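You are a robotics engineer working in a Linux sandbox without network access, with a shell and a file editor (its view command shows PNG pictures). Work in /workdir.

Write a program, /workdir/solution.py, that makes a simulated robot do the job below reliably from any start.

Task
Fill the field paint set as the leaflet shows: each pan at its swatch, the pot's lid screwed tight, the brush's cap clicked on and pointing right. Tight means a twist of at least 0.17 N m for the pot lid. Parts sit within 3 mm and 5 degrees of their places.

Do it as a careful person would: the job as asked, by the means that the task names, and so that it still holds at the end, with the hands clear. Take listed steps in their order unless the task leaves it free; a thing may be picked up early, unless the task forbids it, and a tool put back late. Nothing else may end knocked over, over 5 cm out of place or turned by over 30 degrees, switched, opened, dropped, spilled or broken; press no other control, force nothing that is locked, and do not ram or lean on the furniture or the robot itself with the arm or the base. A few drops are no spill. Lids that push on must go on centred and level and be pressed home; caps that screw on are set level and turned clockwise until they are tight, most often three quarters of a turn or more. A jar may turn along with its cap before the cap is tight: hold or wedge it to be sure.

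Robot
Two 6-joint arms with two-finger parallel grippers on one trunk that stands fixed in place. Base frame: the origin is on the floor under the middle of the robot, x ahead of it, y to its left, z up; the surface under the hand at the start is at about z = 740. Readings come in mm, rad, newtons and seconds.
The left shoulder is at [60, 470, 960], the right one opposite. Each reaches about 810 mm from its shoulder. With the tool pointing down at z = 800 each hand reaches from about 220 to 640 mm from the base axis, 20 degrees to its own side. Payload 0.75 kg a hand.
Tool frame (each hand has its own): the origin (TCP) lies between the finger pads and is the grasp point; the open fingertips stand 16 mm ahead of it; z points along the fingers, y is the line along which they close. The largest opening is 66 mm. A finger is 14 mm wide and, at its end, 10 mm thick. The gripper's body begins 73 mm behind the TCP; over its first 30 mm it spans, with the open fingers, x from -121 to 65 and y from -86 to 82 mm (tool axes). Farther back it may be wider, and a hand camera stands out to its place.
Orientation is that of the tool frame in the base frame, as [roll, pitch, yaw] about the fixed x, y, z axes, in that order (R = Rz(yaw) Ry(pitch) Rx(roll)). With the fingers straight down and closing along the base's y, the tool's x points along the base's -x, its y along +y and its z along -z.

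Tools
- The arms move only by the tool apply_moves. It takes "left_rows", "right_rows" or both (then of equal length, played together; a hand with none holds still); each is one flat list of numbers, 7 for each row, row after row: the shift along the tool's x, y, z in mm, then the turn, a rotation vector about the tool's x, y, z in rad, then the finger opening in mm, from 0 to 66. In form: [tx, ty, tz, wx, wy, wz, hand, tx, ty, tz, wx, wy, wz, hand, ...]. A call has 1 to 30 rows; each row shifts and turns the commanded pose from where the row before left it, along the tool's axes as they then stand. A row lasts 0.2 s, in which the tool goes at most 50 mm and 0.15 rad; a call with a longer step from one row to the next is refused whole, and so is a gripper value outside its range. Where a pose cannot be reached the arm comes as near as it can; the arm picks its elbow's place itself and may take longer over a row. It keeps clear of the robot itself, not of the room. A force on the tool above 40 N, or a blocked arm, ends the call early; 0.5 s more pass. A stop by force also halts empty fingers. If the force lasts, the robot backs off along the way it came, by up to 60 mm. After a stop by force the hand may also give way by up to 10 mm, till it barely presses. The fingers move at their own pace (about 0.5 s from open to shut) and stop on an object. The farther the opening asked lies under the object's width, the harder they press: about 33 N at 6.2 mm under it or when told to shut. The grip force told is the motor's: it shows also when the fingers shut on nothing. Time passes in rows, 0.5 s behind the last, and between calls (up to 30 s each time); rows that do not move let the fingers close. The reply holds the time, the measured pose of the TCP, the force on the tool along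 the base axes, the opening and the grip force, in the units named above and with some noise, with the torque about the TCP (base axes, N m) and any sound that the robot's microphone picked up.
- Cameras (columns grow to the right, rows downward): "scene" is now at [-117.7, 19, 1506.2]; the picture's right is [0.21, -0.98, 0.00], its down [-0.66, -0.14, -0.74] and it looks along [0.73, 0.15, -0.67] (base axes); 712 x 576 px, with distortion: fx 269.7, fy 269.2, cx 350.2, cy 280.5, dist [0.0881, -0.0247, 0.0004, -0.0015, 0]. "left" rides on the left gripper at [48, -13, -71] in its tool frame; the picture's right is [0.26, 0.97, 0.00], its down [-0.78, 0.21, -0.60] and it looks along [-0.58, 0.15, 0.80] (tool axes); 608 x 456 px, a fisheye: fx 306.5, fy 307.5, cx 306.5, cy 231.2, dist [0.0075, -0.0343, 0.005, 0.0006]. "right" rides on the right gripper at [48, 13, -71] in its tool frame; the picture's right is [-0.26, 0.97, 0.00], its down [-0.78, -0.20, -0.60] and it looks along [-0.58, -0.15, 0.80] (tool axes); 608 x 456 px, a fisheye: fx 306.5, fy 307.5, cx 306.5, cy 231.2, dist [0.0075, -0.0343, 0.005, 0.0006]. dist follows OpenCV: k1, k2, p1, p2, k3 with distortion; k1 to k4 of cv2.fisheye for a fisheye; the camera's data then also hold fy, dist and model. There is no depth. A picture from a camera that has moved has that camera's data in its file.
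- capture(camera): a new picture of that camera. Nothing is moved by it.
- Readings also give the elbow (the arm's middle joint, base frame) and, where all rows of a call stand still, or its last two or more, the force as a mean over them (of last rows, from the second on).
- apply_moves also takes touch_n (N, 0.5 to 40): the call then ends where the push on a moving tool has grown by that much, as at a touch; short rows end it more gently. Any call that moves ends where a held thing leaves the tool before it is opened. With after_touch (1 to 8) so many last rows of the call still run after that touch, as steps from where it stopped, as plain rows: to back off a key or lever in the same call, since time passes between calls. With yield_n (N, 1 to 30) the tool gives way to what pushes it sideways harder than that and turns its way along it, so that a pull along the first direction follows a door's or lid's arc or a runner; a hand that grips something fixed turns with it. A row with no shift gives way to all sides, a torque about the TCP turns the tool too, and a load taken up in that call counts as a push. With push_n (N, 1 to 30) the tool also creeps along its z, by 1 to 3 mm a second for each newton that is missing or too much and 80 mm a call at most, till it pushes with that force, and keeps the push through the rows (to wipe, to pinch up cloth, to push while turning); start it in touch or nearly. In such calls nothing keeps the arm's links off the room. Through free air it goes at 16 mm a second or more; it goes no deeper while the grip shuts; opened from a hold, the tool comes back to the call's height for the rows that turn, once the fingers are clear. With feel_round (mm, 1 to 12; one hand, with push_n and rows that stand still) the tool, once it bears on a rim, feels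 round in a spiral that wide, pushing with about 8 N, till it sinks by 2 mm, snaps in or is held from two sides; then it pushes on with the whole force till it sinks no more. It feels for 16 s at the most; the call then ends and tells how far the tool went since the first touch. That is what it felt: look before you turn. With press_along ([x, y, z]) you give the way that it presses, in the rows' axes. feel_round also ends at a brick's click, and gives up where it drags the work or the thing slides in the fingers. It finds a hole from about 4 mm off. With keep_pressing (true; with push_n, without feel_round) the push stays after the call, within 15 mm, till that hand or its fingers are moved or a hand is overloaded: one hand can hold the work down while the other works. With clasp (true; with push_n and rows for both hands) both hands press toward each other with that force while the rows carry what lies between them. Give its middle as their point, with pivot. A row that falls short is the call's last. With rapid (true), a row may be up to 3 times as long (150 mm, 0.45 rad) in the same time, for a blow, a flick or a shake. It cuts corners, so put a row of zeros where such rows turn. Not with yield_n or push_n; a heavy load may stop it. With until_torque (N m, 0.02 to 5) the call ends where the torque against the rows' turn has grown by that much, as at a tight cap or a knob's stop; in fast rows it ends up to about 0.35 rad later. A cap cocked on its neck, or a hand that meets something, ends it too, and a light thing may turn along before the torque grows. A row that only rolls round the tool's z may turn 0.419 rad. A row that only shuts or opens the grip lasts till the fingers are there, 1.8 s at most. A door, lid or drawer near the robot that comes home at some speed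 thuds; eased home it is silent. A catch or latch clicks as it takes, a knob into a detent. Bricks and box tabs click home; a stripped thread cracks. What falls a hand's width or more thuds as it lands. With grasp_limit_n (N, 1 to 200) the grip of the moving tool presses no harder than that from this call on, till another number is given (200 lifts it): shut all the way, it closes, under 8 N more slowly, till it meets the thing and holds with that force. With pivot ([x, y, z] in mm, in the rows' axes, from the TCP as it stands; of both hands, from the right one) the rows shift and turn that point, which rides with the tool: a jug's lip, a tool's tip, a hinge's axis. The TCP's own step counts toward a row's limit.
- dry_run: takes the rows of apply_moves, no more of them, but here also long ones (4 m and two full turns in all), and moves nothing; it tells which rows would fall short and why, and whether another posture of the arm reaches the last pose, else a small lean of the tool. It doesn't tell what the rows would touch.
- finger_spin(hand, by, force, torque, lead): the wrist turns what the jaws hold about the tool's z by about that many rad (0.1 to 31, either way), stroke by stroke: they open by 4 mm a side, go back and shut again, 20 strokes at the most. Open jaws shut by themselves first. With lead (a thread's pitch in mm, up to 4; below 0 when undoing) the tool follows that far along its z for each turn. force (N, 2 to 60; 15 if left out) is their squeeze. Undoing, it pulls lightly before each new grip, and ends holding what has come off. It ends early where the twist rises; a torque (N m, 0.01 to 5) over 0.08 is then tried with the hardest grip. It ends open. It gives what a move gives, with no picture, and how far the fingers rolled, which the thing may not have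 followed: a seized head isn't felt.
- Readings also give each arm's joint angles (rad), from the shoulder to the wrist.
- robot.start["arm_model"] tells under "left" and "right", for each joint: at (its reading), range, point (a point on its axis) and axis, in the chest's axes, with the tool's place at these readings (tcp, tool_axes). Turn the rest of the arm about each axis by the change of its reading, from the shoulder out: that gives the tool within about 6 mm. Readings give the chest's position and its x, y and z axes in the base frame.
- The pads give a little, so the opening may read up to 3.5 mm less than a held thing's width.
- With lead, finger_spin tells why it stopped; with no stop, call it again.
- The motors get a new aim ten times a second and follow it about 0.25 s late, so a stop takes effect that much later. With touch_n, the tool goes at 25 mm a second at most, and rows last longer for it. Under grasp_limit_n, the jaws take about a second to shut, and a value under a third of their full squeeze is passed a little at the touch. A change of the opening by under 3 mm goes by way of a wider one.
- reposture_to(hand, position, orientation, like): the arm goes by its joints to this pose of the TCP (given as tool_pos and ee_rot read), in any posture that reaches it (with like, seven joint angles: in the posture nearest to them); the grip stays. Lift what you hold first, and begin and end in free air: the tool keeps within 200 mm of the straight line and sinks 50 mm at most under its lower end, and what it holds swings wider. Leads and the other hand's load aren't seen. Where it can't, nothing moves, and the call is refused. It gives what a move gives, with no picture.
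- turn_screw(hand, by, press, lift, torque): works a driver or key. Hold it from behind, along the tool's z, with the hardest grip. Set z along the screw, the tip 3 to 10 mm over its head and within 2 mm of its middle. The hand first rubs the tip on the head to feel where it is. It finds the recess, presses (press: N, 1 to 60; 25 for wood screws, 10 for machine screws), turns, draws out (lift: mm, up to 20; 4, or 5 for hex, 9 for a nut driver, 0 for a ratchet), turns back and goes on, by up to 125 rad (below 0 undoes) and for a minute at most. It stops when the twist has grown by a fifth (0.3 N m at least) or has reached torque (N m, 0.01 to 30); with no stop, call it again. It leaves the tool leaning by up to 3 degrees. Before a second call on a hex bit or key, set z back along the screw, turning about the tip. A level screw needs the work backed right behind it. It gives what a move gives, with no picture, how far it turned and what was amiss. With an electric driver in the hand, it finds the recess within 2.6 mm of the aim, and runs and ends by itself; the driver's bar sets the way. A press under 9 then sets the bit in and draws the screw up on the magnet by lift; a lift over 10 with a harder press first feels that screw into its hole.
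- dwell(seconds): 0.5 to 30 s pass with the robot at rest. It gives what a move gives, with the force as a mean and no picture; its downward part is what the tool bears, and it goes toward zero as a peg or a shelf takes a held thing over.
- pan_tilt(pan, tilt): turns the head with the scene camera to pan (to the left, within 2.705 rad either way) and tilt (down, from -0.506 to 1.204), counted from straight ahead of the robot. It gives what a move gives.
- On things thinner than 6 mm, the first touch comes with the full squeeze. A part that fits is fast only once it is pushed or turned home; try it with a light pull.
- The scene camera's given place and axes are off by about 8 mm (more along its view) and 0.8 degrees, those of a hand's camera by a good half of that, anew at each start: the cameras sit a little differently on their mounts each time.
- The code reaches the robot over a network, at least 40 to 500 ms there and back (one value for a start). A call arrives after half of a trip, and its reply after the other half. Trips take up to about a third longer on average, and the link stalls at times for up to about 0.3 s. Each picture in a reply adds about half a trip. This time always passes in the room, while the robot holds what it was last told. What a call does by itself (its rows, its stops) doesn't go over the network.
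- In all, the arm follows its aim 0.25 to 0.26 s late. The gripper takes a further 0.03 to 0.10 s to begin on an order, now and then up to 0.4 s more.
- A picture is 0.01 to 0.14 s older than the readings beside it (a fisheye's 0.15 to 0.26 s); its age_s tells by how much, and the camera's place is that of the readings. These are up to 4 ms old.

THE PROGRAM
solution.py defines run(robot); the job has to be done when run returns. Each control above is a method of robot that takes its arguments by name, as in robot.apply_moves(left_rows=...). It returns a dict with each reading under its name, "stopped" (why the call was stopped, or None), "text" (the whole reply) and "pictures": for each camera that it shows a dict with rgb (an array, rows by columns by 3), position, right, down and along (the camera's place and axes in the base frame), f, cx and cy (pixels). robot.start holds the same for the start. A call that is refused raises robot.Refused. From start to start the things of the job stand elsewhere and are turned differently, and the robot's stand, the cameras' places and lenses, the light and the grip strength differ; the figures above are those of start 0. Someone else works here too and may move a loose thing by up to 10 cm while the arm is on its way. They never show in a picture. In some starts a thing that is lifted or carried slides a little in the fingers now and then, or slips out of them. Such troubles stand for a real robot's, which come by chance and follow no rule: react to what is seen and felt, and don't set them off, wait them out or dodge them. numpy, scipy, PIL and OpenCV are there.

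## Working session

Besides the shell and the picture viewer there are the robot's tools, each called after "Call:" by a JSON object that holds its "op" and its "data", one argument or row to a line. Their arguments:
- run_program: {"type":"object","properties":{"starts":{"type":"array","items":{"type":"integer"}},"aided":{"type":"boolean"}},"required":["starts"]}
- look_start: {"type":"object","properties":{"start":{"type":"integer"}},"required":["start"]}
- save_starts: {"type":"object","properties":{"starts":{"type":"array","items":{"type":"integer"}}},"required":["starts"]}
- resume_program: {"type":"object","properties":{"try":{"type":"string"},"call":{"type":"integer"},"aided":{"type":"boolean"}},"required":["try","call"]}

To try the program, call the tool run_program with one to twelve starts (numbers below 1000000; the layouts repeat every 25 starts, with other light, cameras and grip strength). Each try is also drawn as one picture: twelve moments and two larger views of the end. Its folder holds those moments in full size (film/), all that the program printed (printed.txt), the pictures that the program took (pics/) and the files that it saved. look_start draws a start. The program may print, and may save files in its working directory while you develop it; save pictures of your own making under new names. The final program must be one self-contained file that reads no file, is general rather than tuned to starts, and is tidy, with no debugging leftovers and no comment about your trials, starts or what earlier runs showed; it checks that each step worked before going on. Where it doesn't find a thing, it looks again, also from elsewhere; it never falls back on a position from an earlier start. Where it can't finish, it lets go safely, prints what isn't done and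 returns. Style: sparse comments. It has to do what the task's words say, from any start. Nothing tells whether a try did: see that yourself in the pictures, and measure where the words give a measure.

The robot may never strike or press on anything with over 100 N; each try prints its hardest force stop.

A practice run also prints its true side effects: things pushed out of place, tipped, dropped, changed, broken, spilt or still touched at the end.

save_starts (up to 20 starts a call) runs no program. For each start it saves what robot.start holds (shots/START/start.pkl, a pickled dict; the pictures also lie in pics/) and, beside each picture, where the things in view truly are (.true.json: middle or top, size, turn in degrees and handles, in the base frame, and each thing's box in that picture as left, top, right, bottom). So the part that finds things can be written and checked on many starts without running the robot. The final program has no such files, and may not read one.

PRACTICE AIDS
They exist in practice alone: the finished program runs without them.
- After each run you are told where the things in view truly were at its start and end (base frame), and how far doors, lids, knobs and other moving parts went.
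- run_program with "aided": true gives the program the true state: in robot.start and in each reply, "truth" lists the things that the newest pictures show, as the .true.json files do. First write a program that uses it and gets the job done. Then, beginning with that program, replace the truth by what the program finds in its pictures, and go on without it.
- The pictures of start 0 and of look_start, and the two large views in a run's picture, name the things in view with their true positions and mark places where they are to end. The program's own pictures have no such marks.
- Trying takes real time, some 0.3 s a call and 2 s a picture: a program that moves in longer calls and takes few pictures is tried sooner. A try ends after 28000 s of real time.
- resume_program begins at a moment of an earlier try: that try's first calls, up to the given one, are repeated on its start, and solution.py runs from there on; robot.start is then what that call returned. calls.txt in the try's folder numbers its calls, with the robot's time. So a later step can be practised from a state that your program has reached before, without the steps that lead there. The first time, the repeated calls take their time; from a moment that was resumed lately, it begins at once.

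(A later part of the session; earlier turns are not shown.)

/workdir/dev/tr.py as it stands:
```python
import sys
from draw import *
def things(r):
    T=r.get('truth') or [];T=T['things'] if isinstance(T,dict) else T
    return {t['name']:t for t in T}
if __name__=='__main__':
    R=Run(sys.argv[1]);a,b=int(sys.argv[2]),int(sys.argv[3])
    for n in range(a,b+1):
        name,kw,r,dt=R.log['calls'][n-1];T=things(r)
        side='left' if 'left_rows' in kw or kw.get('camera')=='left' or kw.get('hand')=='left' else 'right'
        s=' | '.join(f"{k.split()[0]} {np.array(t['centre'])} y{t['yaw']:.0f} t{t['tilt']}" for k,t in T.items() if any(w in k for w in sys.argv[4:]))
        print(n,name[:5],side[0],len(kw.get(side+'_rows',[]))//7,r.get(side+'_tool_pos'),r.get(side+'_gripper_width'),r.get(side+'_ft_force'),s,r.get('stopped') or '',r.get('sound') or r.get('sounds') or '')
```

```bash
cd /workdir/dev && cat src/g_job.py
```

```text
# ---------------------------------------------------------------- the job

LOOKOUTS = [(360, 40), (540, 70), (510, 260), (350, 250), (400, 400), (250, 130), (600, 160), (580, 380)]
# Swing, lean and roll in degrees, and distance, of the views from which an arm is calibrated.
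SURVEY = [(0, 0, 0, 260), (50, 10, 10, 210), (-50, 15, -10, 210), (0, 25, 0, 170), (20, -5, -15, 190)]
INSET = 2.2
TWIST = 0.24


class Job:
    def __init__(self, robot):
        self.arms = [Arm(robot, side) for side in ('left', 'right')]
        self.scene = Scene(self.arms)
        self.sightings = []

    # moving

    def move(self, arm, *steps, **options):
        if arm.go(*steps, **options):
            raise Trouble(f'the {arm.side} arm was stopped: {arm.stopped}')
        if arm.load and not arm.holding:
            raise Trouble(f'the {arm.load.name} slipped from the hand')

    def way_to(self, arm, goal):
        """Up, across at the least height at which hand and load are clear, and down."""
        start, best = arm.pose, (-np.inf, [])
        for height in max(start[2, 3], goal[2, 3]) + np.arange(0, 121, 15):
            up, over = (raised(pose, height - pose[2, 3]) for pose in (start, goal))
            q = arm.postures(up)[0] if height > start[2, 3] + 1 else arm.q + arm.offset
            if np.isnan(q).any() or not arm.reaches(over):
                continue
            hands = arm.chain.pose(arm.path(q, over, 12))
            points = [hand_points(hands, max(arm.width, arm.opening))]
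            if arm.load:
                points.append(np.array([carry(hand @ arm.load.held, arm.load.hull) for hand in hands]))
            clear = min(12, self.scene.clearances(np.hstack(points).reshape(-1, 3)).min())
            if clear > best[0] + 1:
                best = clear, [pose for pose, end in ((up, start), (over, goal)) if pose[2, 3] > end[2, 3] + 4]
            if clear == 12:
                break
        return best[1] + [goal]

    def travel(self, arm, goal, alone=True):
        if alone:
            self.park(self.other(arm))
        self.move(arm, *self.way_to(arm, goal), pace=24 if arm.load else 36, rest=2)

    def other(self, arm):
        return self.arms[arm is self.arms[0]]

    def park(self, arm):
        if not alike(arm.pose, arm.home, 40, 0.3):
            self.move(arm, *self.way_to(arm, arm.home), rest=0)

    def aim(self, arm, pose, sideways, upward=3.0):
        """Comes down to a pose, and again if it is missed by more than is allowed."""
        for attempt in range(5):
            self.move(arm, *[raised(pose, 6)] * (attempt > 0), pose, pace=8)
            miss = (arm.pose[:3, 3] - pose[:3, 3]) / (1 + 0.1 * attempt)
            say('    aim', arm.pose[:3, 3] - pose[:3, 3], rotvec(arm.pose @ inv(pose)) / DEG)  #dev
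            if norm(miss[:2]) < sideways and abs(miss[2]) < upward:
                break

    # looking

    def look(self, arm):
        view = arm.look()
        if arm.load:
            self.see_load(view)
        return view

    def lookouts(self, arms, near=None, count=None):
        """Views over the table, those nearest to a point first."""
        stations = [(arm, np.array([x, y * arm.outward, MAT_Z + 10])) for arm in arms for x, y in LOOKOUTS[:count]]
        if near is not None:
            stations.sort(key=lambda station: norm(station[1] - near))
        for arm, point in stations:
            self.travel(arm, arm.viewpoint(point, 230))
            yield self.look(arm)

    def calibrate(self, arm):
        """Learns how the arm and its camera truly stand from several views of the base."""
        views = []
        for swing, lean, roll, distance in SURVEY:
            point = self.scene.base[:3, 3] + (0, 20 * arm.outward, 0)
            self.travel(arm, arm.viewpoint(point, distance, swing * arm.outward * DEG, lean * DEG, roll * arm.outward * DEG))
            views.append(arm.look())
        arm.find_fingers(views)
        fits = [(view, find_base(view, self.scene.base)) for view in (arm.view(v.picture, v.q, v.width) for v in views)]
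        fresh = [(arm, view.q, inv(view.pose) @ fit.pose) for view, fit in fits if fit]
        self.sightings += fresh
        if len(fresh) < 3:
            return False
        calibrate(self.arms, self.sightings)
        say('calib', len(fresh), arm.offset / DEG)  #dev
        self.scene.base = arm.chain.pose(fresh[-1][1] + arm.offset) @ arm.mount @ fresh[-1][2]
        return True

    def set_up(self):
        views = []
        for arm in self.arms:
            for _ in range(3):
                if self.scene.base is None:
                    self.seek_base([arm])
                if self.calibrate(arm):
                    break
                self.scene.base = None
            else:
                raise Trouble(f'the {arm.side} arm could not be calibrated')
            views += self.lookouts([arm], count=4)
        for view in views:
            self.notice(view.arm.view(view.picture, view.q, view.width), self.scene.things)
        self.scene.note_furniture()
        say('seen', [t.name for t in self.scene.things if t.pose is None], 'missing')  #dev

    def see_base(self, view):
        scene = self.scene
        guess = None if scene.base is None else flat(*scene.base[:2, 3], BASE_Z, yaw_of(scene.base))
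        fit = find_base(view, guess, [thing for thing in scene.standing() if thing.placed])
        if fit:
            say('    base', fit.pose[:3, 3], yaw_of(fit.pose) / DEG, tilt_of(fit.pose) / DEG, float(fit.share), fit.support)  #dev
            scene.move_base(fit.pose)
        return fit is not None

    def seek_base(self, arms):
        near = None if self.scene.base is None else self.scene.base[:3, 3]
        if not any(self.see_base(view) for view in self.lookouts(arms, near)):
            raise Trouble('the base was not found')

    def notice(self, view, things):
        """Looks for loose things; a nearer sighting, or one elsewhere, replaces the last."""
        scene = self.scene
        for thing in sorted(things, key=lambda thing: thing is scene.eraser):
            fit = None if thing.placed else thing.find(view, scene.base)
            if fit and not scene.covered(thing, fit.pose):
                if norm(view.eye - fit.pose[:3, 3]) < thing.seen_from or apart(fit.pose, thing.pose) > 25:
                    thing.update(fit.pose, view)

    def spot(self, view, thing):
        """Finds a thing where it was, or else anywhere in the picture."""
        fit = thing.settle(view, thing.pose, self.scene.base, thing.pose[2, 3] - thing.size[2] / 2)
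        say('    spot', thing.name, fit.pose[:3, 3], yaw_of(fit.pose) / DEG, tilt_of(fit.pose) / DEG, float(fit.share), float(fit.seen))  #dev
        if thing.accepts(view, fit):
            thing.update(fit.pose, view)
        else:
            thing.lose()
            self.notice(view, [thing])

    def seek(self, thing):
        say('  seek', thing.name)  #dev
        for view in self.lookouts(self.arms, thing.last_seen):
            self.see_base(view)
            self.notice(view, [thing])
            if thing.pose is not None:
                return
        raise Trouble(f'the {thing.name} was not found')

    def see_load(self, view, *guesses):
        """Finds how the hand holds its load, and blanks the load out of the view."""
        thing = view.arm.load
        fit = max((thing.fit_in_hand(view, held) for held in guesses or [thing.held]), key=lambda fit: fit.quality)
        step = inv(view.hand) @ fit.pose @ inv(thing.held)  #dev
        say('    held', step[:3, 3], rotvec(step) / DEG, float(fit.share), float(fit.seen), view.call)  #dev
        note('held', name=thing.name, pose=fit.pose, prior=view.hand @ thing.held)  #dev
        if fit.share < 0.55:
            raise Trouble(f'the {thing.name} was not made out in the hand')
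        thing.held = inv(view.hand) @ fit.pose
        view.free = view.without([carry(fit.pose, thing.solid)], 4)

    def sits(self, view, thing):
        """Whether the picture shows the thing in its place."""
        fits = [thing.fit(view, self.scene.base @ shifted(thing.seat, play) @ thing.turned, (1, 1, 1, 0.02, 0.02, 0.04), (6, 4, 3, 2, 2))
                for play in thing.plays]
        fit = max(fits, key=lambda fit: fit.quality)
        off = inv(self.scene.base @ thing.seat) @ fit.pose @ inv(thing.turned)
        seat = fit.pose  #dev
        say('  sits', thing.name, off[:3, 3], rotvec(off) / DEG, float(fit.share), float(fit.seen), view.call)  #dev
        note('sits', name=thing.name, pose=fit.pose, prior=seat)  #dev
        thing.pose, thing.last_seen = fit.pose, fit.pose[:3, 3]
        thing.placed = fit.share > thing.clarity and fit.seen > 0.4 and thing.fits_in(off)
        return thing.placed

    # handling

    def hover_over(self, thing):
        """Brings a hand over a thing, till a look from there changes nothing in the plan."""
        scene, looked = self.scene, None
        for _ in range(6):
            if thing.pose is None:
                self.seek(thing)
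            if thing is scene.cap and looked is None:
                self.find_mouth()
            cost, arm, grip, rest = scene.plan(thing)
            say('  plan', thing.name, arm.side, cost, 'lean', slant(grip) / DEG, 'skew', thing.skew(grip), rest if rest is None else rest[:2, 3])  #dev
            hover = raised(thing.pose @ grip, HOVER)
            if arm is looked and alike(arm.pose, hover, 14, 0.17):
                return arm, grip, rest
            arm.opening = OPEN
            self.travel(arm, hover)
            view = arm.look()
            if on_base(scene.base, thing.pose):
                self.see_base(view)
            self.spot(view, thing)
            self.notice(view, [other for other in scene.pans if other is not thing])
            looked = None if thing.pose is None else arm
        raise Trouble(f'the {thing.name} was not seen at rest')

    def take(self, arm, thing, grip):
        goal, width = thing.pose @ grip, thing.widths(grip)
        arm.opening = min(OPEN, thing.spans(grip) + PLAY)
        self.move(arm, raised(goal, thing.size[2] - thing.bite + 8), pace=14, rest=0)
        self.move(arm, goal, pace=6, touching=True)
        if arm.pose[2, 3] < goal[2, 3] + 5 and (apart(arm.pose, goal) > 2 or abs(arm.pose[2, 3] - goal[2, 3]) > 1.3):
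            self.move(arm, raised(goal, 6), pace=8, rest=0)
            self.aim(arm, goal, 2, 1.3)
        say('    at grip', (inv(goal) @ arm.pose)[:3, 3], arm.pose[2, 3] - goal[2, 3], arm.force)  #dev
        if arm.pose[2, 3] > goal[2, 3] + 3:
            raise Trouble(f'the fingers did not get down beside the {thing.name}')
        self.move(arm, width - 7)
        say('    width', arm.width, float(width))  #dev
        if not width - 4.5 < arm.width < thing.spans(grip) + 2:
            raise Trouble(f'the fingers did not close on the {thing.name}')
        found = inv(arm.pose) @ thing.pose
        arm.load, thing.held = thing, thing.squared(found)
        self.move(arm, raised(arm.pose, 25), pace=12, rest=2)
        self.see_load(arm.look(), thing.held, *[found] * int(thing.skew(grip) > 0.1))

    def release(self, arm):
        """Opens the fingers a little, lifts them clear and opens them wide."""
        thing, arm.load = arm.load, None
        opening = thing.widths(inv(thing.held)) + thing.let_go
        thing.pose, thing.held = arm.pose @ thing.held, None
        self.move(arm, max(opening, arm.width + thing.let_go))
        self.move(arm, raised(arm.pose, thing.size[2] - thing.bite + 8), pace=10, rest=0)
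        arm.opening = OPEN
        self.move(arm, raised(arm.pose, 20), rest=2)

    def set_down(self, arm, rest=None):
        thing = arm.load
        grip = inv(thing.held)
        if rest is None or self.scene.taking(arm, thing, rest, grip[None])[0] > 30:
            rest = min((self.scene.stopover(thing, arm, grip[None], np.zeros(1), second) for second in self.arms), key=lambda o: o[0])[2]
        if rest is None:
            rest = thing.pose
        say('  set down', thing.name, rest[:3, 3], yaw_of(rest) / DEG)  #dev
        self.travel(arm, raised(rest @ grip, HOVER))
        self.move(arm, raised(rest @ grip, 3), pace=10)
        self.move(arm, raised(rest @ grip, -0.5), pace=3, touching=True)
        self.release(arm)
        thing.pose = rest
        self.spot(arm.look(), thing)

    def line_up(self, arm):
        """Brings the load over its place, till a look from there changes nothing. Gives its way in, or None."""
        scene, thing, looked = self.scene, arm.load, False
        for _ in range(5):
            costs, choices = scene.seating(arm, thing, inv(thing.held)[None])
            if costs[0] > HOPELESS / 2:
                break
            thing.turned, way = choices[0]
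            hover = raised(self.hand_for(thing, thing.arrival(way)), 24)
            if looked and alike(arm.pose, hover, 10, 0.15):
                return way
            self.travel(arm, hover)
            looked = self.see_base(self.look(arm))
            if not looked:
                self.seek_base([arm])
        return None

    def hand_for(self, thing, pose):
        """The hand's pose that gives its load this pose in the base."""
        return self.scene.base @ pose @ thing.turned @ inv(thing.held)

    def load_pose(self, arm):
        return inv(self.scene.base) @ arm.pose @ arm.load.held @ inv(arm.load.turned)

    def headroom(self, hand, opening):
        """How far the hand's lowest point is above the base's top."""
        return carry(inv(self.scene.base), hand_points(hand[None], opening)[0])[:, 2].min()

    def insert(self, arm, way):
        """Dips a corner of the load into its hollow, slides that against the walls and lets go."""
        thing = arm.load
        self.aim(arm, self.hand_for(thing, thing.tipped(way, INSET, -2)), 1.5)
        for inset, depth, pace in ((INSET, 3.5, 3), (-1.2, 5.5, 1.5)):
            hand = self.hand_for(thing, thing.tipped(way, inset, depth))
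            self.move(arm, raised(hand, max(0, 1.5 - self.headroom(hand, arm.width))), pace=pace, touching=True)
            say('    dip', self.gap(arm, way), arm.force, self.headroom(arm.pose, arm.width))  #dev
        if carry(self.load_pose(arm), thing.corner(way))[2] > -1.2:
            self.move(arm, raised(arm.pose, 15), pace=10)
        else:
            self.release(arm)

    def gap(self, arm, way):  #dev
        thing = arm.load  #dev
        return (carry(self.load_pose(arm), thing.corner(way)) - carry(thing.tipped(way, 0, 0), thing.corner(way))) * np.r_[-way, -1]  #dev

    def lay(self, arm, way):
        """Lets the brush roll into its groove from just above it."""
        thing = arm.load
        hand = self.hand_for(thing, thing.arrival(way))
        lowest = self.headroom(hand, arm.width)
        self.aim(arm, raised(hand, 3 - lowest), 1.2)
        self.move(arm, raised(hand, 0.5 - lowest), pace=2, touching=True)
        say('    lay', self.load_pose(arm)[:3, 3], rotvec(self.load_pose(arm)) / DEG)  #dev
        self.release(arm)

    def cover(self, arm, way):
        """Sets the lid level on the pot's neck."""
        lid = arm.load
        self.aim(arm, self.hand_for(lid, raised(lid.arrival(way), 7)), 1.0, 2.0)
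        self.move(arm, self.hand_for(lid, raised(lid.arrival(way), -2)), pace=2, touching=True)
        say('    cover', self.load_pose(arm)[:3, 3] - lid.seat[:3, 3], arm.force)  #dev
        if self.load_pose(arm)[2, 3] > lid.arrival(way)[2, 3] + 2.5:
            self.move(arm, raised(arm.pose, 15), pace=10)
        else:
            self.release(arm)

    def slide_on(self, arm, way):
        """Lowers the cap's mouth into the groove ahead of the bristles and slides it over them."""
        cap = arm.load
        entry = shifted(cap.seat, (54, 0, 0))
        self.aim(arm, self.hand_for(cap, raised(entry, 8)), 1.2)
        self.move(arm, self.hand_for(cap, raised(entry, -0.5)), pace=3, touching=True)
        say('    entry', self.load_pose(arm)[:3, 3] - entry[:3, 3], arm.force, self.tru(arm, 'brush', 'base'))  #dev
        self.move(arm, self.hand_for(cap, cap.arrival(way)), pace=3, touching=True)
        say('    slid', self.load_pose(arm)[:3, 3] - cap.arrival(way)[:3, 3], arm.force, self.tru(arm, 'brush', 'base'))  #dev
        self.release(arm)

    def tru(self, arm, *names):  #dev
        T = arm.reply.get('truth') or []; T = T['things'] if isinstance(T, dict) else T  #dev
        return ' | '.join(f"{t['name'].split()[-1]} {t['centre']} y{t['yaw']:.0f} t{t['tilt']}" for t in T if any(n in t['name'] for n in names))  #dev

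    def inspect(self, arm, thing):
        """Looks from where the hand is for the base, and for the thing in its place."""
        view = arm.look()
        view.free, free = view.without([carry(thing.pose, thing.solid)], 4), view.free
        found = self.see_base(view)
        view.free = free
        return self.sits(view, thing) and found

    def grip_lid(self, arm):
        """Takes hold of the lid on the pot with the wrist wound back. Gives the lid's height over its place."""
        scene, lid = self.scene, self.scene.lid

        def grip():
            return arm.wound_back(flat(*lid.pose[:3, 3]) @ lid.grip(0))

        arm.opening = OPEN
        for _ in range(3):
            self.travel(arm, raised(grip(), 30))
            if self.inspect(arm, lid) and apart(arm.pose, grip()) < 10:
                break
        else:
            raise Trouble('the lid was not seen on the pot')
        arm.opening = lid.size[0] + PLAY
        self.move(arm, raised(grip(), 12), pace=12, rest=0)
        self.aim(arm, grip(), 1.2, 1.3)
        self.move(arm, lid.size[0] - 8)
        if not arm.holding:
            raise Trouble('the fingers did not close on the lid')
        return carry(inv(scene.base), lid.pose[:3, 3])[2] - lid.seat[2, 3]

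    def twist(self, arm, angle, push, torque):
        """Turns the lid while pressing the pot into its hollow. Tells whether that twist was met."""
        z, q = arm.pose[2, 3], arm.q[5]  #dev
        arm.roll(0, 1, rest=4, push_n=push, keep_pressing=True)
        arm.roll(angle, 0.2, push_n=push, until_torque=torque)
        say('    twist', push, torque, 'turned', arm.q[5] - q, 'dz', arm.pose[2, 3] - z, arm.force, arm.moment, self.tru(arm, 'pot'))  #dev
        if arm.stopped and 'torque' not in arm.stopped:
            raise Trouble(f'the {arm.side} arm was stopped: {arm.stopped}')
        return bool(arm.stopped)

    def leave_lid(self, arm):
        self.move(arm, arm.pose, touching=True)
        self.move(arm, self.scene.lid.size[0] + PLAY)
        self.move(arm, raised(arm.pose, 20), pace=10, rest=0)

    def tighten(self):
        """Runs the lid down its thread stroke by stroke, then twists it tight."""
        scene, lid = self.scene, self.scene.lid
        arm = min(self.arms, key=lambda arm: scene.seating(arm, lid, lid.grip(0)[None])[0][0])
        down = False
        for _ in range(6):
            height = self.grip_lid(arm)
            say('   height', height)  #dev
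            if down or height < 0.7:
                lid.fast = self.twist(arm, 2, 28, TWIST) and self.twist(arm, 0.8, 28, TWIST)
                self.extra(arm)  #dev
                down = False
            else:
                down = self.twist(arm, 2 * WRIST_TURN, 10, 0.1)
            self.leave_lid(arm)
            if lid.fast:
                break

    def extra(self, arm): pass  #dev
    def hold_base(self, arm):
        """Presses the base onto the mat with shut fingers, behind the groove's closed end."""
        scene = self.scene
        holds = np.array([frame((x, GROOVE_Y + 2, 0), pointing(heading, lean))
                          for x, heading, lean in product((-98, -80), np.arange(16) * np.pi / 8, (0, 10 * DEG))])
        crowding = np.exp((hand_points(holds, 0)[..., 0].max(1) + 10) / 8)
        hold = scene.base @ holds[(scene.effort(arm, raised(scene.base, 12) @ holds, 0) + crowding).argmin()]
        arm.opening = 0.0
        self.travel(arm, raised(hold, 30))
        self.move(arm, raised(hold, 4), pace=6, touching=True)
        arm.roll(0, 1, rest=8, push_n=20, keep_pressing=True)
        say('    hold', carry(inv(scene.base), arm.pose[:3, 3]), arm.force, self.tru(arm, 'base'))  #dev
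        if arm.stopped or abs(self.headroom(arm.pose, 0)) > 6:
            raise Trouble('the base could not be held')

    def click_on(self):
        """One hand holds the base while the other pushes the cap along the groove till it clicks."""
        scene, cap = self.scene, self.scene.cap

        def behind(x, z=0.0):
            """Shut fingers behind the cap, when that is x from its place."""
            return scene.base @ cap.seat @ frame((cap.size[0] / 2 + 5 + x, 0, z - 2), pointing(np.pi, 18 * DEG))

        arm = min(self.arms, key=lambda arm: scene.effort(arm, behind(40, 20)[None], 0)[0])
        self.hold_base(self.other(arm))
        arm.opening = OPEN
        self.travel(arm, behind(36, 35), alone=False)
        if not self.inspect(arm, cap):
            raise Trouble('the cap was not seen in the groove')
        gap = carry(inv(scene.base @ cap.seat), cap.pose[:3, 3])[0]
        arm.opening = 0.0
        self.move(arm, behind(gap + 9, 15), pace=10, rest=0)
        self.aim(arm, behind(gap + 9), 1.5, 1.2)
        for x in np.arange(3, -22, -3):
            self.move(arm, behind(x), pace=3, touching=True)
            say('    push', x, (inv(scene.base) @ arm.pose)[:3, 3] - (inv(scene.base) @ behind(0))[:3, 3], arm.force, self.tru(arm, 'brush', 'base'),  #dev
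                [l for l in arm.text.split('\n') if not l.startswith(('left', 'right', 'time_s', 'chest', 'head', 'truth'))])  #dev
            cap.fast = 'click' in arm.text
            if cap.fast or norm(arm.force) > 28:
                break
        self.move(arm, behind(15), behind(20, 30), pace=10, rest=0)
        self.move(arm, OPEN, rest=2)
        self.inspect(arm, cap)
        self.move(self.other(arm), raised(self.other(arm).pose, 30), pace=10)

    def find_mouth(self):
        """Looks at the cap along its length to tell its mouth from its shut end."""
        cap = self.scene.cap
        for _ in range(3):
            if cap.pose is None:
                self.seek(cap)
            options = [(arm, end, arm.facing(cap.pose[:3, 3], distance, pointing(yaw_of(cap.pose) + (end + 1) * np.pi / 2 + aside, 30 * DEG)))
                       for arm, end, aside, distance in product(self.arms, (-1, 1), (0, -0.3, 0.3), (140, 170))]
            arm, end, pose = min(options, key=lambda option: self.scene.effort(option[0], option[2][None], OPEN)[0])
            arm.opening = OPEN
            self.travel(arm, pose)
            view = arm.look()
            self.spot(view, cap)
            toward = None if cap.pose is None else unit(carry(inv(cap.pose), view.eye))[0]
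            if toward is not None and abs(toward) > 0.5:
                if cap.shows_mouth(view, np.sign(toward)) == (toward > 0):
                    cap.pose = cap.pose @ flat(0, 0, 0, np.pi)
                return
        raise Trouble("the cap's mouth was not made out")

    def bring(self, thing):
        """One go at a thing: it ends in its place, or lies where it is easier to take."""
        scene = self.scene
        arm, grip, rest = self.hover_over(thing)
        self.take(arm, thing, grip)
        put = {scene.lid: self.cover, scene.brush: self.lay, scene.cap: self.slide_on}.get(thing, self.insert)
        for _ in range(3 * (rest is None)):
            way = self.line_up(arm)
            if way is None:
                break
            put(arm, way)
            if not arm.load:
                self.inspect(arm, thing)
                return
        self.set_down(arm, rest)

    def recover(self):
        """Frees both hands and lifts them clear."""
        for arm in self.arms:
            thing = arm.load
            if thing and arm.holding:
                try:
                    self.move(arm, raised(arm.pose, 20), pace=10)
                    self.set_down(arm)
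                except Trouble as trouble:
                    say('  recover', trouble)  #dev
            if arm.load:
                thing.last_seen, arm.load = arm.pose[:3, 3], None
                thing.lose()
            if arm.pose[2, 3] < BASE_Z + 50:
                arm.go(min(OPEN, arm.width + 6))
                arm.go(raised(arm.pose, 35), pace=12)
            arm.opening = OPEN

    def place(self, thing):
        fasten = {self.scene.lid: self.tighten, self.scene.cap: self.click_on}.get(thing)
        for _ in range(7):
            try:
                if not thing.placed:
                    self.bring(thing)
                if thing.placed and fasten:
                    fasten()
            except Trouble as trouble:
                say('  TROUBLE', trouble)  #dev
                self.recover()
            if thing.placed and (thing.fast or not fasten):
                return True
        return False
```

```bash
cd /workdir/dev && cat build.py hooks.py x8.py x9.py sub.py draw.py p3.py; ls; ls /workdir /workdir/runs 2>/dev/null | head -80
```

```text
import sys,glob,re
src=''.join(open(f).read() for f in sorted(glob.glob('/workdir/dev/src/*.py')))
open('/workdir/dev/core.py','w').write(src)
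if len(sys.argv)>1 and sys.argv[1]=='final':
    open('/workdir/solution.py','w').write(''.join(l for l in src.splitlines(True) if not l.rstrip().endswith('#dev')))
elif len(sys.argv)>1:
    open('/workdir/solution.py','w').write(src+'\n\n'+open('/workdir/dev/hooks.py').read()+'\n\n'+open(sys.argv[1]).read())
import pickle as _pickle, time as _time, traceback as _traceback
np.set_printoptions(precision=2, suppress=True, linewidth=200)
LOG = {'calls': [], 'notes': []}
_t0 = _time.time()
_out = None


def say(*a):
    global _out
    if _out is None:
        _out = open('log.txt', 'w')
    print('%3d %4.0fs' % (len(LOG['calls']), _time.time() - _t0), *[('%.2f' % v if isinstance(v, float) else v) for v in a], file=_out, flush=True)


class Spy:
    def __init__(self, robot):
        self.robot, self.start, self.Refused = robot, robot.start, robot.Refused
        LOG['start'] = self.light(robot.start)

    @staticmethod
    def light(r):
        r = dict(r)
        r['pictures'] = {k: {a: b for a, b in p.items() if a != 'rgb'} for k, p in (r.get('pictures') or {}).items()}
        return r

    def __getattr__(self, name):
        def call(**kw):
            t = _time.time()
            try:
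                r = getattr(self.robot, name)(**kw)
            except self.Refused as e:
                say('REFUSED', name, e)
                raise
            LOG['calls'].append((name, kw, self.light(r), _time.time() - t))
            if r.get('stopped'):
                say('STOPPED', name, r['stopped'])
            return r
        return call


def note(kind, **kw):
    LOG['notes'].append((len(LOG['calls']), kind, kw))


def _arm_note(self, kind, **kw):
    note(kind, side=self.side, q=self.q.copy(), way=self.way.copy(), command=self.command.copy(), offset=self.offset.copy(), force=self.force, **kw)


Arm.note = _arm_note
_look = Arm.look


def _logged_look(self):
    v = _look(self)
    v.call = len(LOG['calls'])
    note('view', side=self.side, q=self.q.copy(), width=self.width, offset=self.offset.copy(), mount=self.mount.copy())
    return v


Arm.look = _logged_look


def logged(f):
    def run(robot):
        try:
            f(Spy(robot))
        except Exception:
            say(_traceback.format_exc())
            print(_traceback.format_exc()[-600:])
        finally:
            say('end')
            _pickle.dump(LOG, open('log.pkl', 'wb'))
    return run


def restore(robot, name, call):
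    """Rebuilds the job as it was at a call of an earlier try."""
    import glob
    log = _pickle.load(open(glob.glob(f'/workdir/runs/{name}*')[0] + '/log.pkl', 'rb'))
    now, robot.start = robot.start, log['start']
    LOG['start'] = log['start']
    job = Job(robot)
    for arm in job.arms:
        view = [kw for n, k, kw in log['notes'] if k == 'view' and kw['side'] == arm.side and n <= call][-1]
        go = [kw for n, k, kw in log['notes'] if k == 'go' and kw['side'] == arm.side and n <= call][-1]
        arm.offset = [kw for n, k, kw in log['notes'] if k == 'go' and kw['side'] == arm.side][-1]['offset']
        arm.mount = [kw for n, k, kw in log['notes'] if k == 'view' and kw['side'] == arm.side][-1]['mount']
        arm.command, arm.way, arm.doubt = go['command'], go['way'], 0.35
        arm.opening = [c[1][arm.side + '_rows'][-1] for c in log['calls'][:call] if arm.side + '_rows' in c[1]][-1]
        arm.read(now)
    states = [kw for n, k, kw in log['notes'] if k == 'scene' and n <= call]
    if states:
        state = states[-1]
        job.scene.base, job.scene.mat, job.scene.fixtures = state['base'], state['mat'], state['fixtures']
        for thing in job.scene.things:
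            thing.__dict__.update(state['things'][thing.name])
        for arm, load in zip(job.arms, state['loads']):
            arm.load = next((t for t in job.scene.things if t.name == load), None)
    return job


def _snapshot(job):
    s = job.scene
    note('scene', base=s.base, mat=s.mat, fixtures=list(s.fixtures), loads=[a.load and a.load.name for a in job.arms],
         things={t.name: {k: getattr(t, k) for k in ('pose', 'held', 'last_seen', 'placed', 'fast', 'seen_from', 'turned')} for t in s.things})


_move = Job.move


def _logged_move(self, *a, **k):
    _snapshot(self)
    return _move(self, *a, **k)


Job.move = _logged_move
def extra(self,arm):
    for torque in (0.3,0.4,0.5):
        if not self.twist(arm,0.7,28,torque): break
Job.extra=extra
@logged
def run(robot):
    job=Job(robot);job.set_up()
    for t in job.scene.things[11:]:
        say('==',t.name);ok=job.place(t);say('==',t.name,ok)
        if not ok: break
    for a in job.arms: job.park(a)
@logged
def run(robot):
    job=restore(robot,'017_start8',107);arm=job.arms[1];p0=arm.pose
    def st(tag):
        Z=arm.chain.pose(arm.q)[:3,2]
        say(tag,'d',arm.pose[:3,3]-p0[:3,3],'rot',rotvec(arm.pose@inv(p0))/DEG,'F',arm.force,'M',arm.moment,'Mz %.3f'%(Z@arm.moment),'lag %.3f'%(qc[5]-arm.q[5]),job.tru(arm,'pot'),(arm.stopped or '')[:60])
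    arm.go(54);arm.roll(0.3,0.1);arm.go(36.5)
    q0=arm.q.copy();qc=q0;p0=arm.pose
    st('start')
    J=arm.chain.forward(q0+arm.offset)[1][0];tau=-J[2]/1000;say(tau)
    def command(f,roll):
        nonlocal qc
        qc=q0+arm.lag(q0,np.sign(tau)*(np.abs(tau)>.05))+tau*f/250+np.r_[0,0,0,0,0,roll]
        arm.play(arm.rows_to(arm.chain.pose(qc))+[[0.]*6+[arm.opening]]*3)
    for f in range(4,60,4):
        command(f,0);st('press %d'%f)
        if arm.force[2]>28 or apart(arm.pose,p0)>4: break
    for r in np.r_[np.arange(0.02,0.2,0.02),np.arange(0.2,0.9,0.06)]:
        command(f,r);st('roll %.2f'%r)
        if arm.stopped: break
def sub(path, old, new):
    s=open(path).read(); assert s.count(old)==1,(path,old,s.count(old)); open(path,'w').write(s.replace(old,new))
A,B,C,D,E,F,G=['/workdir/dev/src/'+n+'.py' for n in ('a_geometry','b_view','c_arm','d_base','e_things','f_scene','g_job')]
import cv2,numpy as np
from core import *
def show(view,fits=(),scale=2,crop=None,free=None,label='',pts=(),gamma=1):
    im=255*(view.image[:,:,::-1]/255)**gamma
    f=view.free if free is None else free
    im=im.astype(np.uint8).copy()
    x0,y0,x1,y1=crop or (0,0,608,456)
    x0,y0=max(0,int(x0)),max(0,int(y0));x1,y1=min(608,int(x1)),min(456,int(y1))
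    im=cv2.resize(im[y0:y1,x0:x1],None,fx=scale,fy=scale,interpolation=cv2.INTER_CUBIC)
    fm=cv2.resize(f[y0:y1,x0:x1],(im.shape[1],im.shape[0]),interpolation=cv2.INTER_NEAREST)
    cv2.drawContours(im,cv2.findContours(fm,cv2.RETR_LIST,cv2.CHAIN_APPROX_NONE)[0],-1,(255,0,255),1)
    def dot(u,c,r=1.5): cv2.circle(im,tuple((((u-[x0,y0]+0.5)*scale-0.5)*8).round().astype(int).tolist()),int(r*8),c,-1,cv2.LINE_AA,3)
    for fit in fits:
        if fit is None or not hasattr(fit,'edges'): continue
        for u,g in zip(view.project(carry(fit.pose,fit.edges[:,:3])),fit.good): dot(u,(0,200,0) if g else (0,0,255),1.2)
    for p in pts:
        for u in view.project(np.atleast_2d(p)): dot(u,(255,255,0),1.2)
    im=im[::-1,::-1].copy()
    cv2.putText(im,label,(4,14),0,0.5,(0,0,0),3);cv2.putText(im,label,(4,14),0,0.5,(0,255,255),1)
    return im
def around(view,p,r):
    u=view.project(np.array(p,float));u=np.clip(u,r,[608-r,456-r]);return (u[0]-r,u[1]-r,u[0]+r,u[1]+r)
def sheet(ims,cols,out='/workdir/dev/img/a.png'):
    H=max(i.shape[0] for i in ims);W=max(i.shape[1] for i in ims);S=np.zeros(((len(ims)+cols-1)//cols*H,cols*W,3),np.uint8)
    for k,i in enumerate(ims): S[k//cols*H:k//cols*H+i.shape[0],k%cols*W:k%cols*W+i.shape[1]]=i
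    cv2.imwrite(out,S)
np.set_printoptions(precision=2,suppress=True,linewidth=170)
import pickle,glob
class Run:
    def __init__(s,name):
        s.dir=sorted(glob.glob(f'/workdir/runs/{name}*'))[0];s.log=pickle.load(open(s.dir+'/log.pkl','rb'));s.start=s.log['start']
        s.arms={h:Arm(s,h) for h in('left','right')}
        s.views={n-(s.log['calls'][n-1][0]!='capture'):kw for n,k,kw in s.log['notes'] if k=='view'}
        F=sorted((f for f in glob.glob(s.dir+'/pics/*.png') if not f.split('/')[-1].startswith('000')),key=lambda f:int(f.split('/')[-1].split('_')[0]))
        s.files=dict(zip([i+1 for i,c in enumerate(s.log['calls']) if c[0]=='capture'],F))
    def notes(s,kind): return [(n,kw) for n,k,kw in s.log['notes'] if k==kind]
    def view(s,n,final=False):
        kw=s.views[n];a=s.arms[kw['side']];src=[k for k in s.views.values() if k['side']==kw['side']][-1] if final else kw
        a.offset,a.mount=src['offset'],src['mount']
        pic=dict(s.log['calls'][n-1][2]['pictures'][kw['side']]);pic['rgb']=cv2.imread(s.files[n])[:,:,::-1]
        v=a.view(pic,kw['q'],kw['width']);v.hand=v.pose@inv(a.mount);v.call=n;return v
from p1 import *
S=scene(8)
for th in S.things[:13]: th.pose=S.base@th.seat;th.placed=True
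L,Rr=S.arms
print(L.chain.range,L.chain.reach,L.chain.wrist)
t0=time.time()
grid=list(product((330,400,470),(-80,-40,0,40),(830,860,890,920),np.arange(-120,-59,15),(30,37,45,52,60)))
M=np.array([frame((x,y,z),turn(UP*h*DEG)@turn((0,l*DEG,0))) for x,y,z,h,l in grid])
side=frame((6,0,-5),pointing(0,np.pi/2))
top=[flat(0,0,16,r*DEG)@S.lid.grip(0) for r in (125,45)]
ig=[S.pot,S.lid]
cl=S.effort(L,M@side,OPEN,ig)+S.effort(L,M@side@frame((0,0,-110)),OPEN,ig)
cr=sum(S.effort(Rr,M@g,44,ig) for g in top)
c=cl+cr
print(time.time()-t0)
for z in (830,860,890,920):
  idx=[i for i in np.argsort(c) if grid[i][2]==z][:3]
  for i in idx: print(grid[i],round(cl[i],1),round(cr[i],1),L.postures(M[i]@side)[0],Rr.postures(M[i]@top[0])[0],Rr.postures(M[i]@top[1])[0][5])
__pycache__
basefit.pkl
basefit.py
build.py
calib0.py
cam.py
core.py
draw.py
ed1.py
ed2.py
fing0.py
fing1.py
fric.pkl
fric.py
fric2.py
hooks.py
img
kin.py
mot.py
p1.py
p2.py
p3.py
plot.py
rect0.py
sheet.py
src
sub.py
t1.py
t10.py
t11.py
t12.py
t13.py
t2.py
t3.py
t4.py
t5.py
t6.py
t7.py
t8.py
t9.py
tr.py
truth.py
v1.py
v10.py
v2.py
v3.py
v4.py
v5.py
v6.py
v7.py
v8.py
v9.py
vv.py
x1.py
x2.py
x3.py
x4.py
x5.py
x6.py
x7.py
x8.py
x9.py
/workdir:
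dev
pics
runs
shots
solution.py
start0

/workdir/runs:
002_start1
004_start0
005_start0
006_start1
006_start2
007_start1
008_start1
009_start1
010_start9
011_start2
011_start3
011_start5
012_start20
012_start9
013_start0
013_start13
013_start15
013_start16
013_start22
013_start3
013_start4
013_start8
014_start3
014_start8
015_start3
015_start8
016_start3
016_start4
016_start8
017_start3
017_start4
017_start8
018_start8
019_start8
020_start8
```

```bash
cd /workdir && cat runs/017_start8/log.txt | cut -c1-220 | sed -n '1,400p' | awk 'NR<12 || $1>100' | head -150; cat dev/truth.py dev/t10.py dev/t13.py
```

```text
  3    9s     base [335.95 -66.46 765.46] -91.18 0.92 0.98 457
 13   38s residual 2.07
 13   38s calib 5 [-0.   -0.62  1.72 -0.06 -0.72  0.9 ]
 32   90s residual 2.02
 32   90s calib 5 [-0.08  0.24 -0.79  1.38 -0.04  1.27]
 40  156s seen ['brush', 'cap'] missing
 40  156s == pot
 40  169s   plan pot right 2.27 lean 8.00 skew 0.00 None
 42  184s     spot pot [ 285.69 -250.55  771.62] 1.32 0.47 0.89 1.00
 42  190s   plan pot right 0.29 lean 8.00 skew 0.00 None
 44  195s     at grip [-0.06 -0.03  0.13] -0.13 [1.4 0.7 1.4]
102  332s     base [341.49 -57.2  768.83] -89.57 0.31 0.97 298
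102  333s   sits lid [-0.4  -0.47  0.33] [-0.15 -0.49 -0.25] 0.53 1.00 102
104  337s     base [341.56 -57.31 768.78] -89.65 0.31 0.97 286
104  337s   sits lid [-0.29 -0.49  0.22] [-0.25 -0.54  0.15] 0.58 1.00 104
106  340s     aim [-0.72  0.39 -0.28] [ 0.17  0.05 -0.25]
107  342s    height 0.22
109  348s STOPPED apply_moves stopped in row 3 (right hand): the torque grew by the amount asked; the commanded pose is now the measured one
109  349s     twist 28 0.24 turned 0.30 dz -1.25 [-2.4 -0.9  7. ] [ 0.03 -0.15 -0.1 ] pot [314.0, -135.0, 784.0] y-28 t2 | lid [314.0, -135.0, 801.0] y148 t2
111  354s STOPPED apply_moves stopped in row 3 (right hand): the torque grew by the amount asked; the commanded pose is now the measured one
111  354s     twist 28 0.24 turned 0.07 dz -0.93 [-1.2 -2.2  6.8] [ 0.02 -0.14 -0.1 ] pot [316.0, -132.0, 784.0] y-28 t2 | lid [316.0, -132.0, 801.0] y144 t2
113  362s     twist 28 0.30 turned 0.69 dz -1.56 [ -8.4 -10.3  31.9] [-0.63  0.35  0.11] pot [319.0, -127.0, 784.0] y-68 t0 | lid [319.0, -127.0, 800.0] y105 t0
116  367s == lid True
116  367s == brush
116  367s   seek brush
119  378s     base [349.1  -48.07 767.91] -89.84 0.09 0.98 495
121  383s     base [349.37 -46.64 766.34] -89.69 0.37 1.00 302
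123  389s     base [347.07 -41.58 767.88] -89.91 0.09 0.97 121
129  403s     base [347.6  -47.89 767.24] -89.76 0.06 0.95 534
136  424s     base [348.83 -48.6  768.89] -89.76 0.16 0.99 568
138  429s     base [348.66 -48.45 768.77] -89.78 0.09 1.00 159
140  435s     base [348.79 -48.45 768.88] -89.78 0.05 0.98 249
142  440s     base [348.82 -48.47 769.44] -89.79 0.03 1.00 129
144  445s     base [349.09 -47.81 768.92] -89.92 0.01 1.00 64
146  450s     base [348.73 -48.09 769.12] -89.78 0.25 0.98 431
150  463s   TROUBLE the brush was not found
150  463s   seek brush
153  471s     base [349.2  -48.02 768.11] -89.82 0.05 0.98 492
155  477s     base [349.56 -46.63 766.35] -89.66 0.41 1.00 306
157  482s     base [346.68 -41.02 767.9 ] -89.90 0.10 0.93 115
163  497s     base [347.49 -48.51 767.54] -89.75 0.09 0.95 535
170  517s     base [348.89 -48.05 768.82] -89.88 0.09 0.99 572
172  522s     base [348.97 -48.5  769.06] -89.77 0.08 1.00 153
174  526s     base [348.95 -48.08 769.13] -89.84 0.09 0.99 262
176  531s     base [349.2  -48.42 769.19] -89.84 0.04 0.99 181
178  535s     base [349.66 -47.04 769.1 ] -90.20 0.02 0.97 69
180  540s     base [349.   -48.26 768.95] -89.81 0.30 0.97 460
184  555s   TROUBLE the brush was not found
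184  555s   seek brush
187  563s     base [348.64 -48.   767.82] -89.96 0.05 0.98 487
189  569s     base [349.58 -47.   766.07] -89.65 0.33 1.00 306
191  574s     base [346.65 -41.6  767.96] -89.83 0.09 0.97 120
197  592s     base [347.55 -48.15 767.37] -89.82 0.08 0.95 529
204  612s     base [348.74 -48.12 768.84] -89.85 0.14 0.99 573
206  617s     base [348.93 -48.55 768.83] -89.81 0.07 1.00 153
208  623s     base [348.67 -48.13 769.11] -89.83 0.06 0.99 257
210  628s     base [349.01 -48.22 769.38] -89.80 0.05 0.98 182
212  632s     base [349.75 -47.34 769.15] -90.15 0.02 1.00 61
214  637s     base [348.83 -48.02 768.84] -89.78 0.26 0.97 459
218  649s   TROUBLE the brush was not found
218  649s   seek brush
221  658s     base [348.9  -48.08 767.82] -89.89 0.04 0.98 492
223  663s     base [349.15 -46.62 767.08] -89.73 0.38 1.00 302
225  669s     base [347.21 -40.56 768.08] -89.90 0.10 0.94 115
231  683s     base [347.61 -48.29 767.31] -89.76 0.00 0.95 534
231  685s   plan brush left 3.63 lean 8.00 skew 0.00 None
233  691s     spot brush [307.39 102.91 761.59] 0.03 0.10 0.74 1.00
233  692s   plan brush left 1.40 lean 8.00 skew 0.00 None
235  695s     at grip [-0.08 -0.61 -0.8 ] 0.80 [ 1.  -1.7  1.2]
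236  697s     width 10.70 12.00
238  702s     held [ 2.84 -0.42 -5.54] [-0.06  1.82  0.08] 0.77 0.60 238
240  710s     held [ 0.   -0.01  0.02] [-0.03  0.04 -0.12] 0.75 0.60 240
240  710s     base [349.16 -50.05 770.45] -89.75 0.30 0.96 272
241  713s     aim [-0.86  0.15 -0.01] [0.37 0.2  0.02]
242  716s     lay [ 20.37 -71.32   9.2 ] [-0.1  -0.31 -0.07]
246  724s     base [349.83 -49.79 770.55] -89.68 0.22 0.93 303
246  724s   sits brush [4.99 0.41 0.18] [ 0.04  1.46 -0.23] 0.82 1.00 246
246  724s == brush True
246  724s == cap
246  724s   seek cap
248  730s     base [349.76 -47.84 767.83] -89.75 0.04 0.99 476
250  736s     base [349.24 -46.87 766.54] -89.68 0.26 1.00 302
252  741s     base [346.8  -40.7  768.12] -89.89 0.11 0.94 115
258  759s     base [347.59 -48.22 767.95] -89.77 0.07 0.96 496
265  785s     base [349.08 -48.13 768.91] -89.81 0.14 1.00 550
267  791s     base [349.   -48.38 768.98] -89.74 0.08 1.00 153
269  797s     base [349.13 -48.36 769.19] -89.77 0.08 0.99 260
271  804s     base [349.15 -48.33 769.05] -89.82 0.05 0.99 151
275  815s     base [349.07 -48.14 768.87] -89.86 0.26 0.97 420
279  831s   TROUBLE the cap was not found
279  831s   seek cap
282  843s     base [349.   -48.43 767.74] -89.85 0.07 0.99 476
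284  849s     base [349.49 -47.09 766.15] -89.67 0.29 1.00 302
286  854s     base [347.28 -41.63 767.57] -89.82 0.08 0.97 122
292  871s     base [347.48 -48.24 767.82] -89.79 0.02 0.96 493
299  899s     base [349.14 -48.6  768.69] -89.77 0.13 0.99 550
301  905s     base [349.21 -48.54 768.83] -89.77 0.10 1.00 154
303  911s     base [349.12 -48.3  768.85] -89.79 0.04 0.99 261
305  917s     base [349.35 -48.28 769.39] -89.86 0.07 1.00 154
309  929s     base [349.16 -47.92 769.13] -89.76 0.24 0.97 419
313  944s   TROUBLE the cap was not found
313  944s   seek cap
316  954s     base [349.11 -48.07 767.64] -89.84 0.05 0.99 474
318  960s     base [349.67 -46.69 766.16] -89.70 0.32 0.99 302
320  965s     base [347.18 -41.44 768.06] -89.85 0.09 0.97 120
326  984s     base [347.26 -48.17 767.95] -89.85 0.05 0.96 495
333 1009s     base [349.22 -48.18 768.79] -89.83 0.15 1.00 551
335 1014s     base [349.27 -48.43 768.85] -89.76 0.09 1.00 153
337 1020s     base [348.82 -48.61 768.65] -89.75 0.03 1.00 258
339 1025s     base [349.67 -48.27 769.17] -89.84 0.07 0.99 153
343 1036s     base [349.24 -48.17 769.11] -89.82 0.27 0.97 420
347 1050s   TROUBLE the cap was not found
347 1050s   seek cap
350 1061s     base [349.18 -48.25 768.05] -89.85 0.06 0.99 477
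352 1067s     base [349.48 -46.81 766.6 ] -89.71 0.30 1.00 302
354 1072s     base [347.05 -41.09 767.79] -89.86 0.10 0.96 120
360 1088s     base [347.71 -47.99 767.91] -89.82 0.08 0.96 494
362 1094s     spot cap [320.67 167.36 763.46] 0.35 0.26 0.82 1.00
362 1094s mouth 0.4378556
362 1098s   plan cap left 61.82 lean 24.00 skew 0.00 None
364 1104s     spot cap [320.44 167.59 763.95] 0.30 0.15 0.95 1.00
364 1108s   plan cap left 60.22 lean 24.00 skew 0.00 None
368 1118s     aim [-0.83  0.46 -0.36] [ 0.08 -0.04  0.13]
368 1118s     at grip [ 0.9   0.47 -0.01] -0.36 [-1.2  1.4  1.4]
369 1121s     width 21.00 12.00
369 1121s   TROUBLE the fingers did not close on the cap
373 1131s     spot cap [320.58 167.32 763.8 ] 0.41 0.16 0.80 1.00
373 1131s mouth 0.45909116
373 1134s   plan cap left 61.81 lean 24.00 skew 0.00 None
375 1141s     spot cap [320.49 167.38 763.72] 0.12 0.12 0.97 1.00
375 1145s   plan cap left 60.17 lean 24.00 skew 0.00 None
379 1155s     aim [-0.49 -0.85  2.64] [-0.09 -0.24 -0.17]
380 1158s     aim [-0.53 -1.19  2.53] [-0.2  -0.07 -0.16]
381 1162s     aim [-0.11 -1.19  2.63] [-0.2  -0.18 -0.22]
382 1165s     aim [-0.13 -1.19  2.63] [-0.2  -0.07 -0.16]
383 1168s     aim [ 0.08 -1.3   2.63] [-0.3  -0.12  0.08]
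383 1168s     at grip [-1.15 -1.3  -2.37] 2.63 [-8.8  4.6 17. ]
384 1173s     width 10.90 12.00
386 1179s     held [-0.72 -0.14 -1.65] [-0.05  0.19  0.04] 0.97 0.74 386
386 1183s   set down cap [320.49 167.38 763.72] 0.12
393 1204s     spot cap [322.06 167.56 764.15] 0.32 0.28 0.92 1.00
395 1209s     spot cap [322.06 167.51 763.67] 0.54 0.19 0.79 1.00
395 1209s mouth 0.47248703
395 1212s   plan cap left 61.80 lean 24.00 skew 0.00 None
397 1218s     spot cap [322.1  167.43 764.18] 0.14 0.25 0.98 1.00
397 1222s   plan cap left 60.17 lean 24.00 skew 0.00 None
401 1232s     aim [ 1.14 -1.19  3.12] [-0.36 -0.44 -0.09]
402 1236s     aim [-0.23 -1.01  2.52] [-0.09 -0.    0.09]
403 1239s     aim [-0.23 -1.07  2.42] [-0.3  -0.11  0.05]
404 1241s     aim [-0.23 -1.3   2.51] [-0.45 -0.11  0.21]
import json,glob,pickle
def truth(s):
    th={}
    for f in glob.glob(f'/workdir/shots/{s}/pics/*.true.json'):
        for t in json.load(open(f))['things']:
            th[t['name']]=t
    return th
if __name__=='__main__':
  for s in range(25):
    th=truth(s)
    f=lambda n:(lambda t:f"{t['centre'][0]:.0f},{t['centre'][1]:.0f} y{t['yaw']:.0f}"+(f" T{t['tilt']}" if t['tilt'] not in(0,90) else ''))(th[n]) if n in th else '?'
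    print(s,len(th),'|'.join(n.split()[-1]+' '+f(n) for n in ['paint set base','mixing plate','grey eraser','water pot','pot lid','pocket brush','brush cap']))
    odd=[(n,t['centre'],t['tilt']) for n,t in th.items() if 'pan' in n and (t['tilt']!=0 or t['centre'][2]!=757)]
    if odd: print('    ',odd)
    P=[t['centre'] for n,t in th.items() if 'pan' in n]
    import numpy as np
    P=np.array(P); D=np.linalg.norm(P[:,None]-P[None],axis=2)+np.eye(len(P))*999
    print('      pans x',P[:,0].min(),P[:,0].max(),'y',P[:,1].min(),P[:,1].max(),'mind',D.min().round())
from tr import *
from t5 import NM
for name in sys.argv[1:]:
    R=Run(name)
    for n,kw in R.notes('held'):
        v=R.view(n);h=inv(kw['pose'])@v.hand
        T=things(R.log['calls'][n-1][2]);t=T.get(NM.get(kw['name']) or kw['name'].replace(' pan',' full pan'))
        if t: print(n,kw['name'][:6],v.arm.side[0],'tip in thing',h[:3,3],'slant %.1f'%(slant(h)/DEG),'| z err %.1f tilt %.1f true %d'%(kw['pose'][2,3]-t['centre'][2],tilt_of(kw['pose'])/DEG,t['tilt']),'xy',kw['pose'][:2,3]-t['centre'][:2])
from tr import *
for nm in ('015_start3','015_start8','017_start3','017_start4'):
  R=Run(nm)
  for side in ('left','right'):
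    a=R.arms[side];E=[];T=[];L=[]
    for n,kw in R.notes('go'):
        if kw['side']!=side or n<40: continue
        r=R.log['calls'][n-1][2]
        if r.get('stopped'): continue
        q=kw['q'];qc=a.chain.solve(kw['command'],q)[0]
        P,J=(x[0] for x in a.chain.forward(q))
        F=np.array(r.get(side+'_mean force',r[side+'_ft_force']));M=np.array(r[side+'_moment'])*1000
        tcp=(P@inv(TIP))[:3,3];M=M+np.cross(tcp-P[:3,3],F)
        T.append(-J.T@np.r_[F,M]/1000);E.append(qc-q-a.lag(q,np.zeros(6)))
    E,T=np.array(E),np.array(T)
    if len(E)<40: continue
    out=[]
    for j in range(6):
        A=np.c_[E[:,j],np.ones(len(E))];c=np.linalg.lstsq(A,T[:,j],rcond=None)[0]
        out.append('k%d %.0f b%.2f r%.2f sd%.2f'%(j,c[0],c[1],np.corrcoef(E[:,j],T[:,j])[0,1],T[:,j].std()))
    print(nm,side,len(E),' | '.join(out))
```

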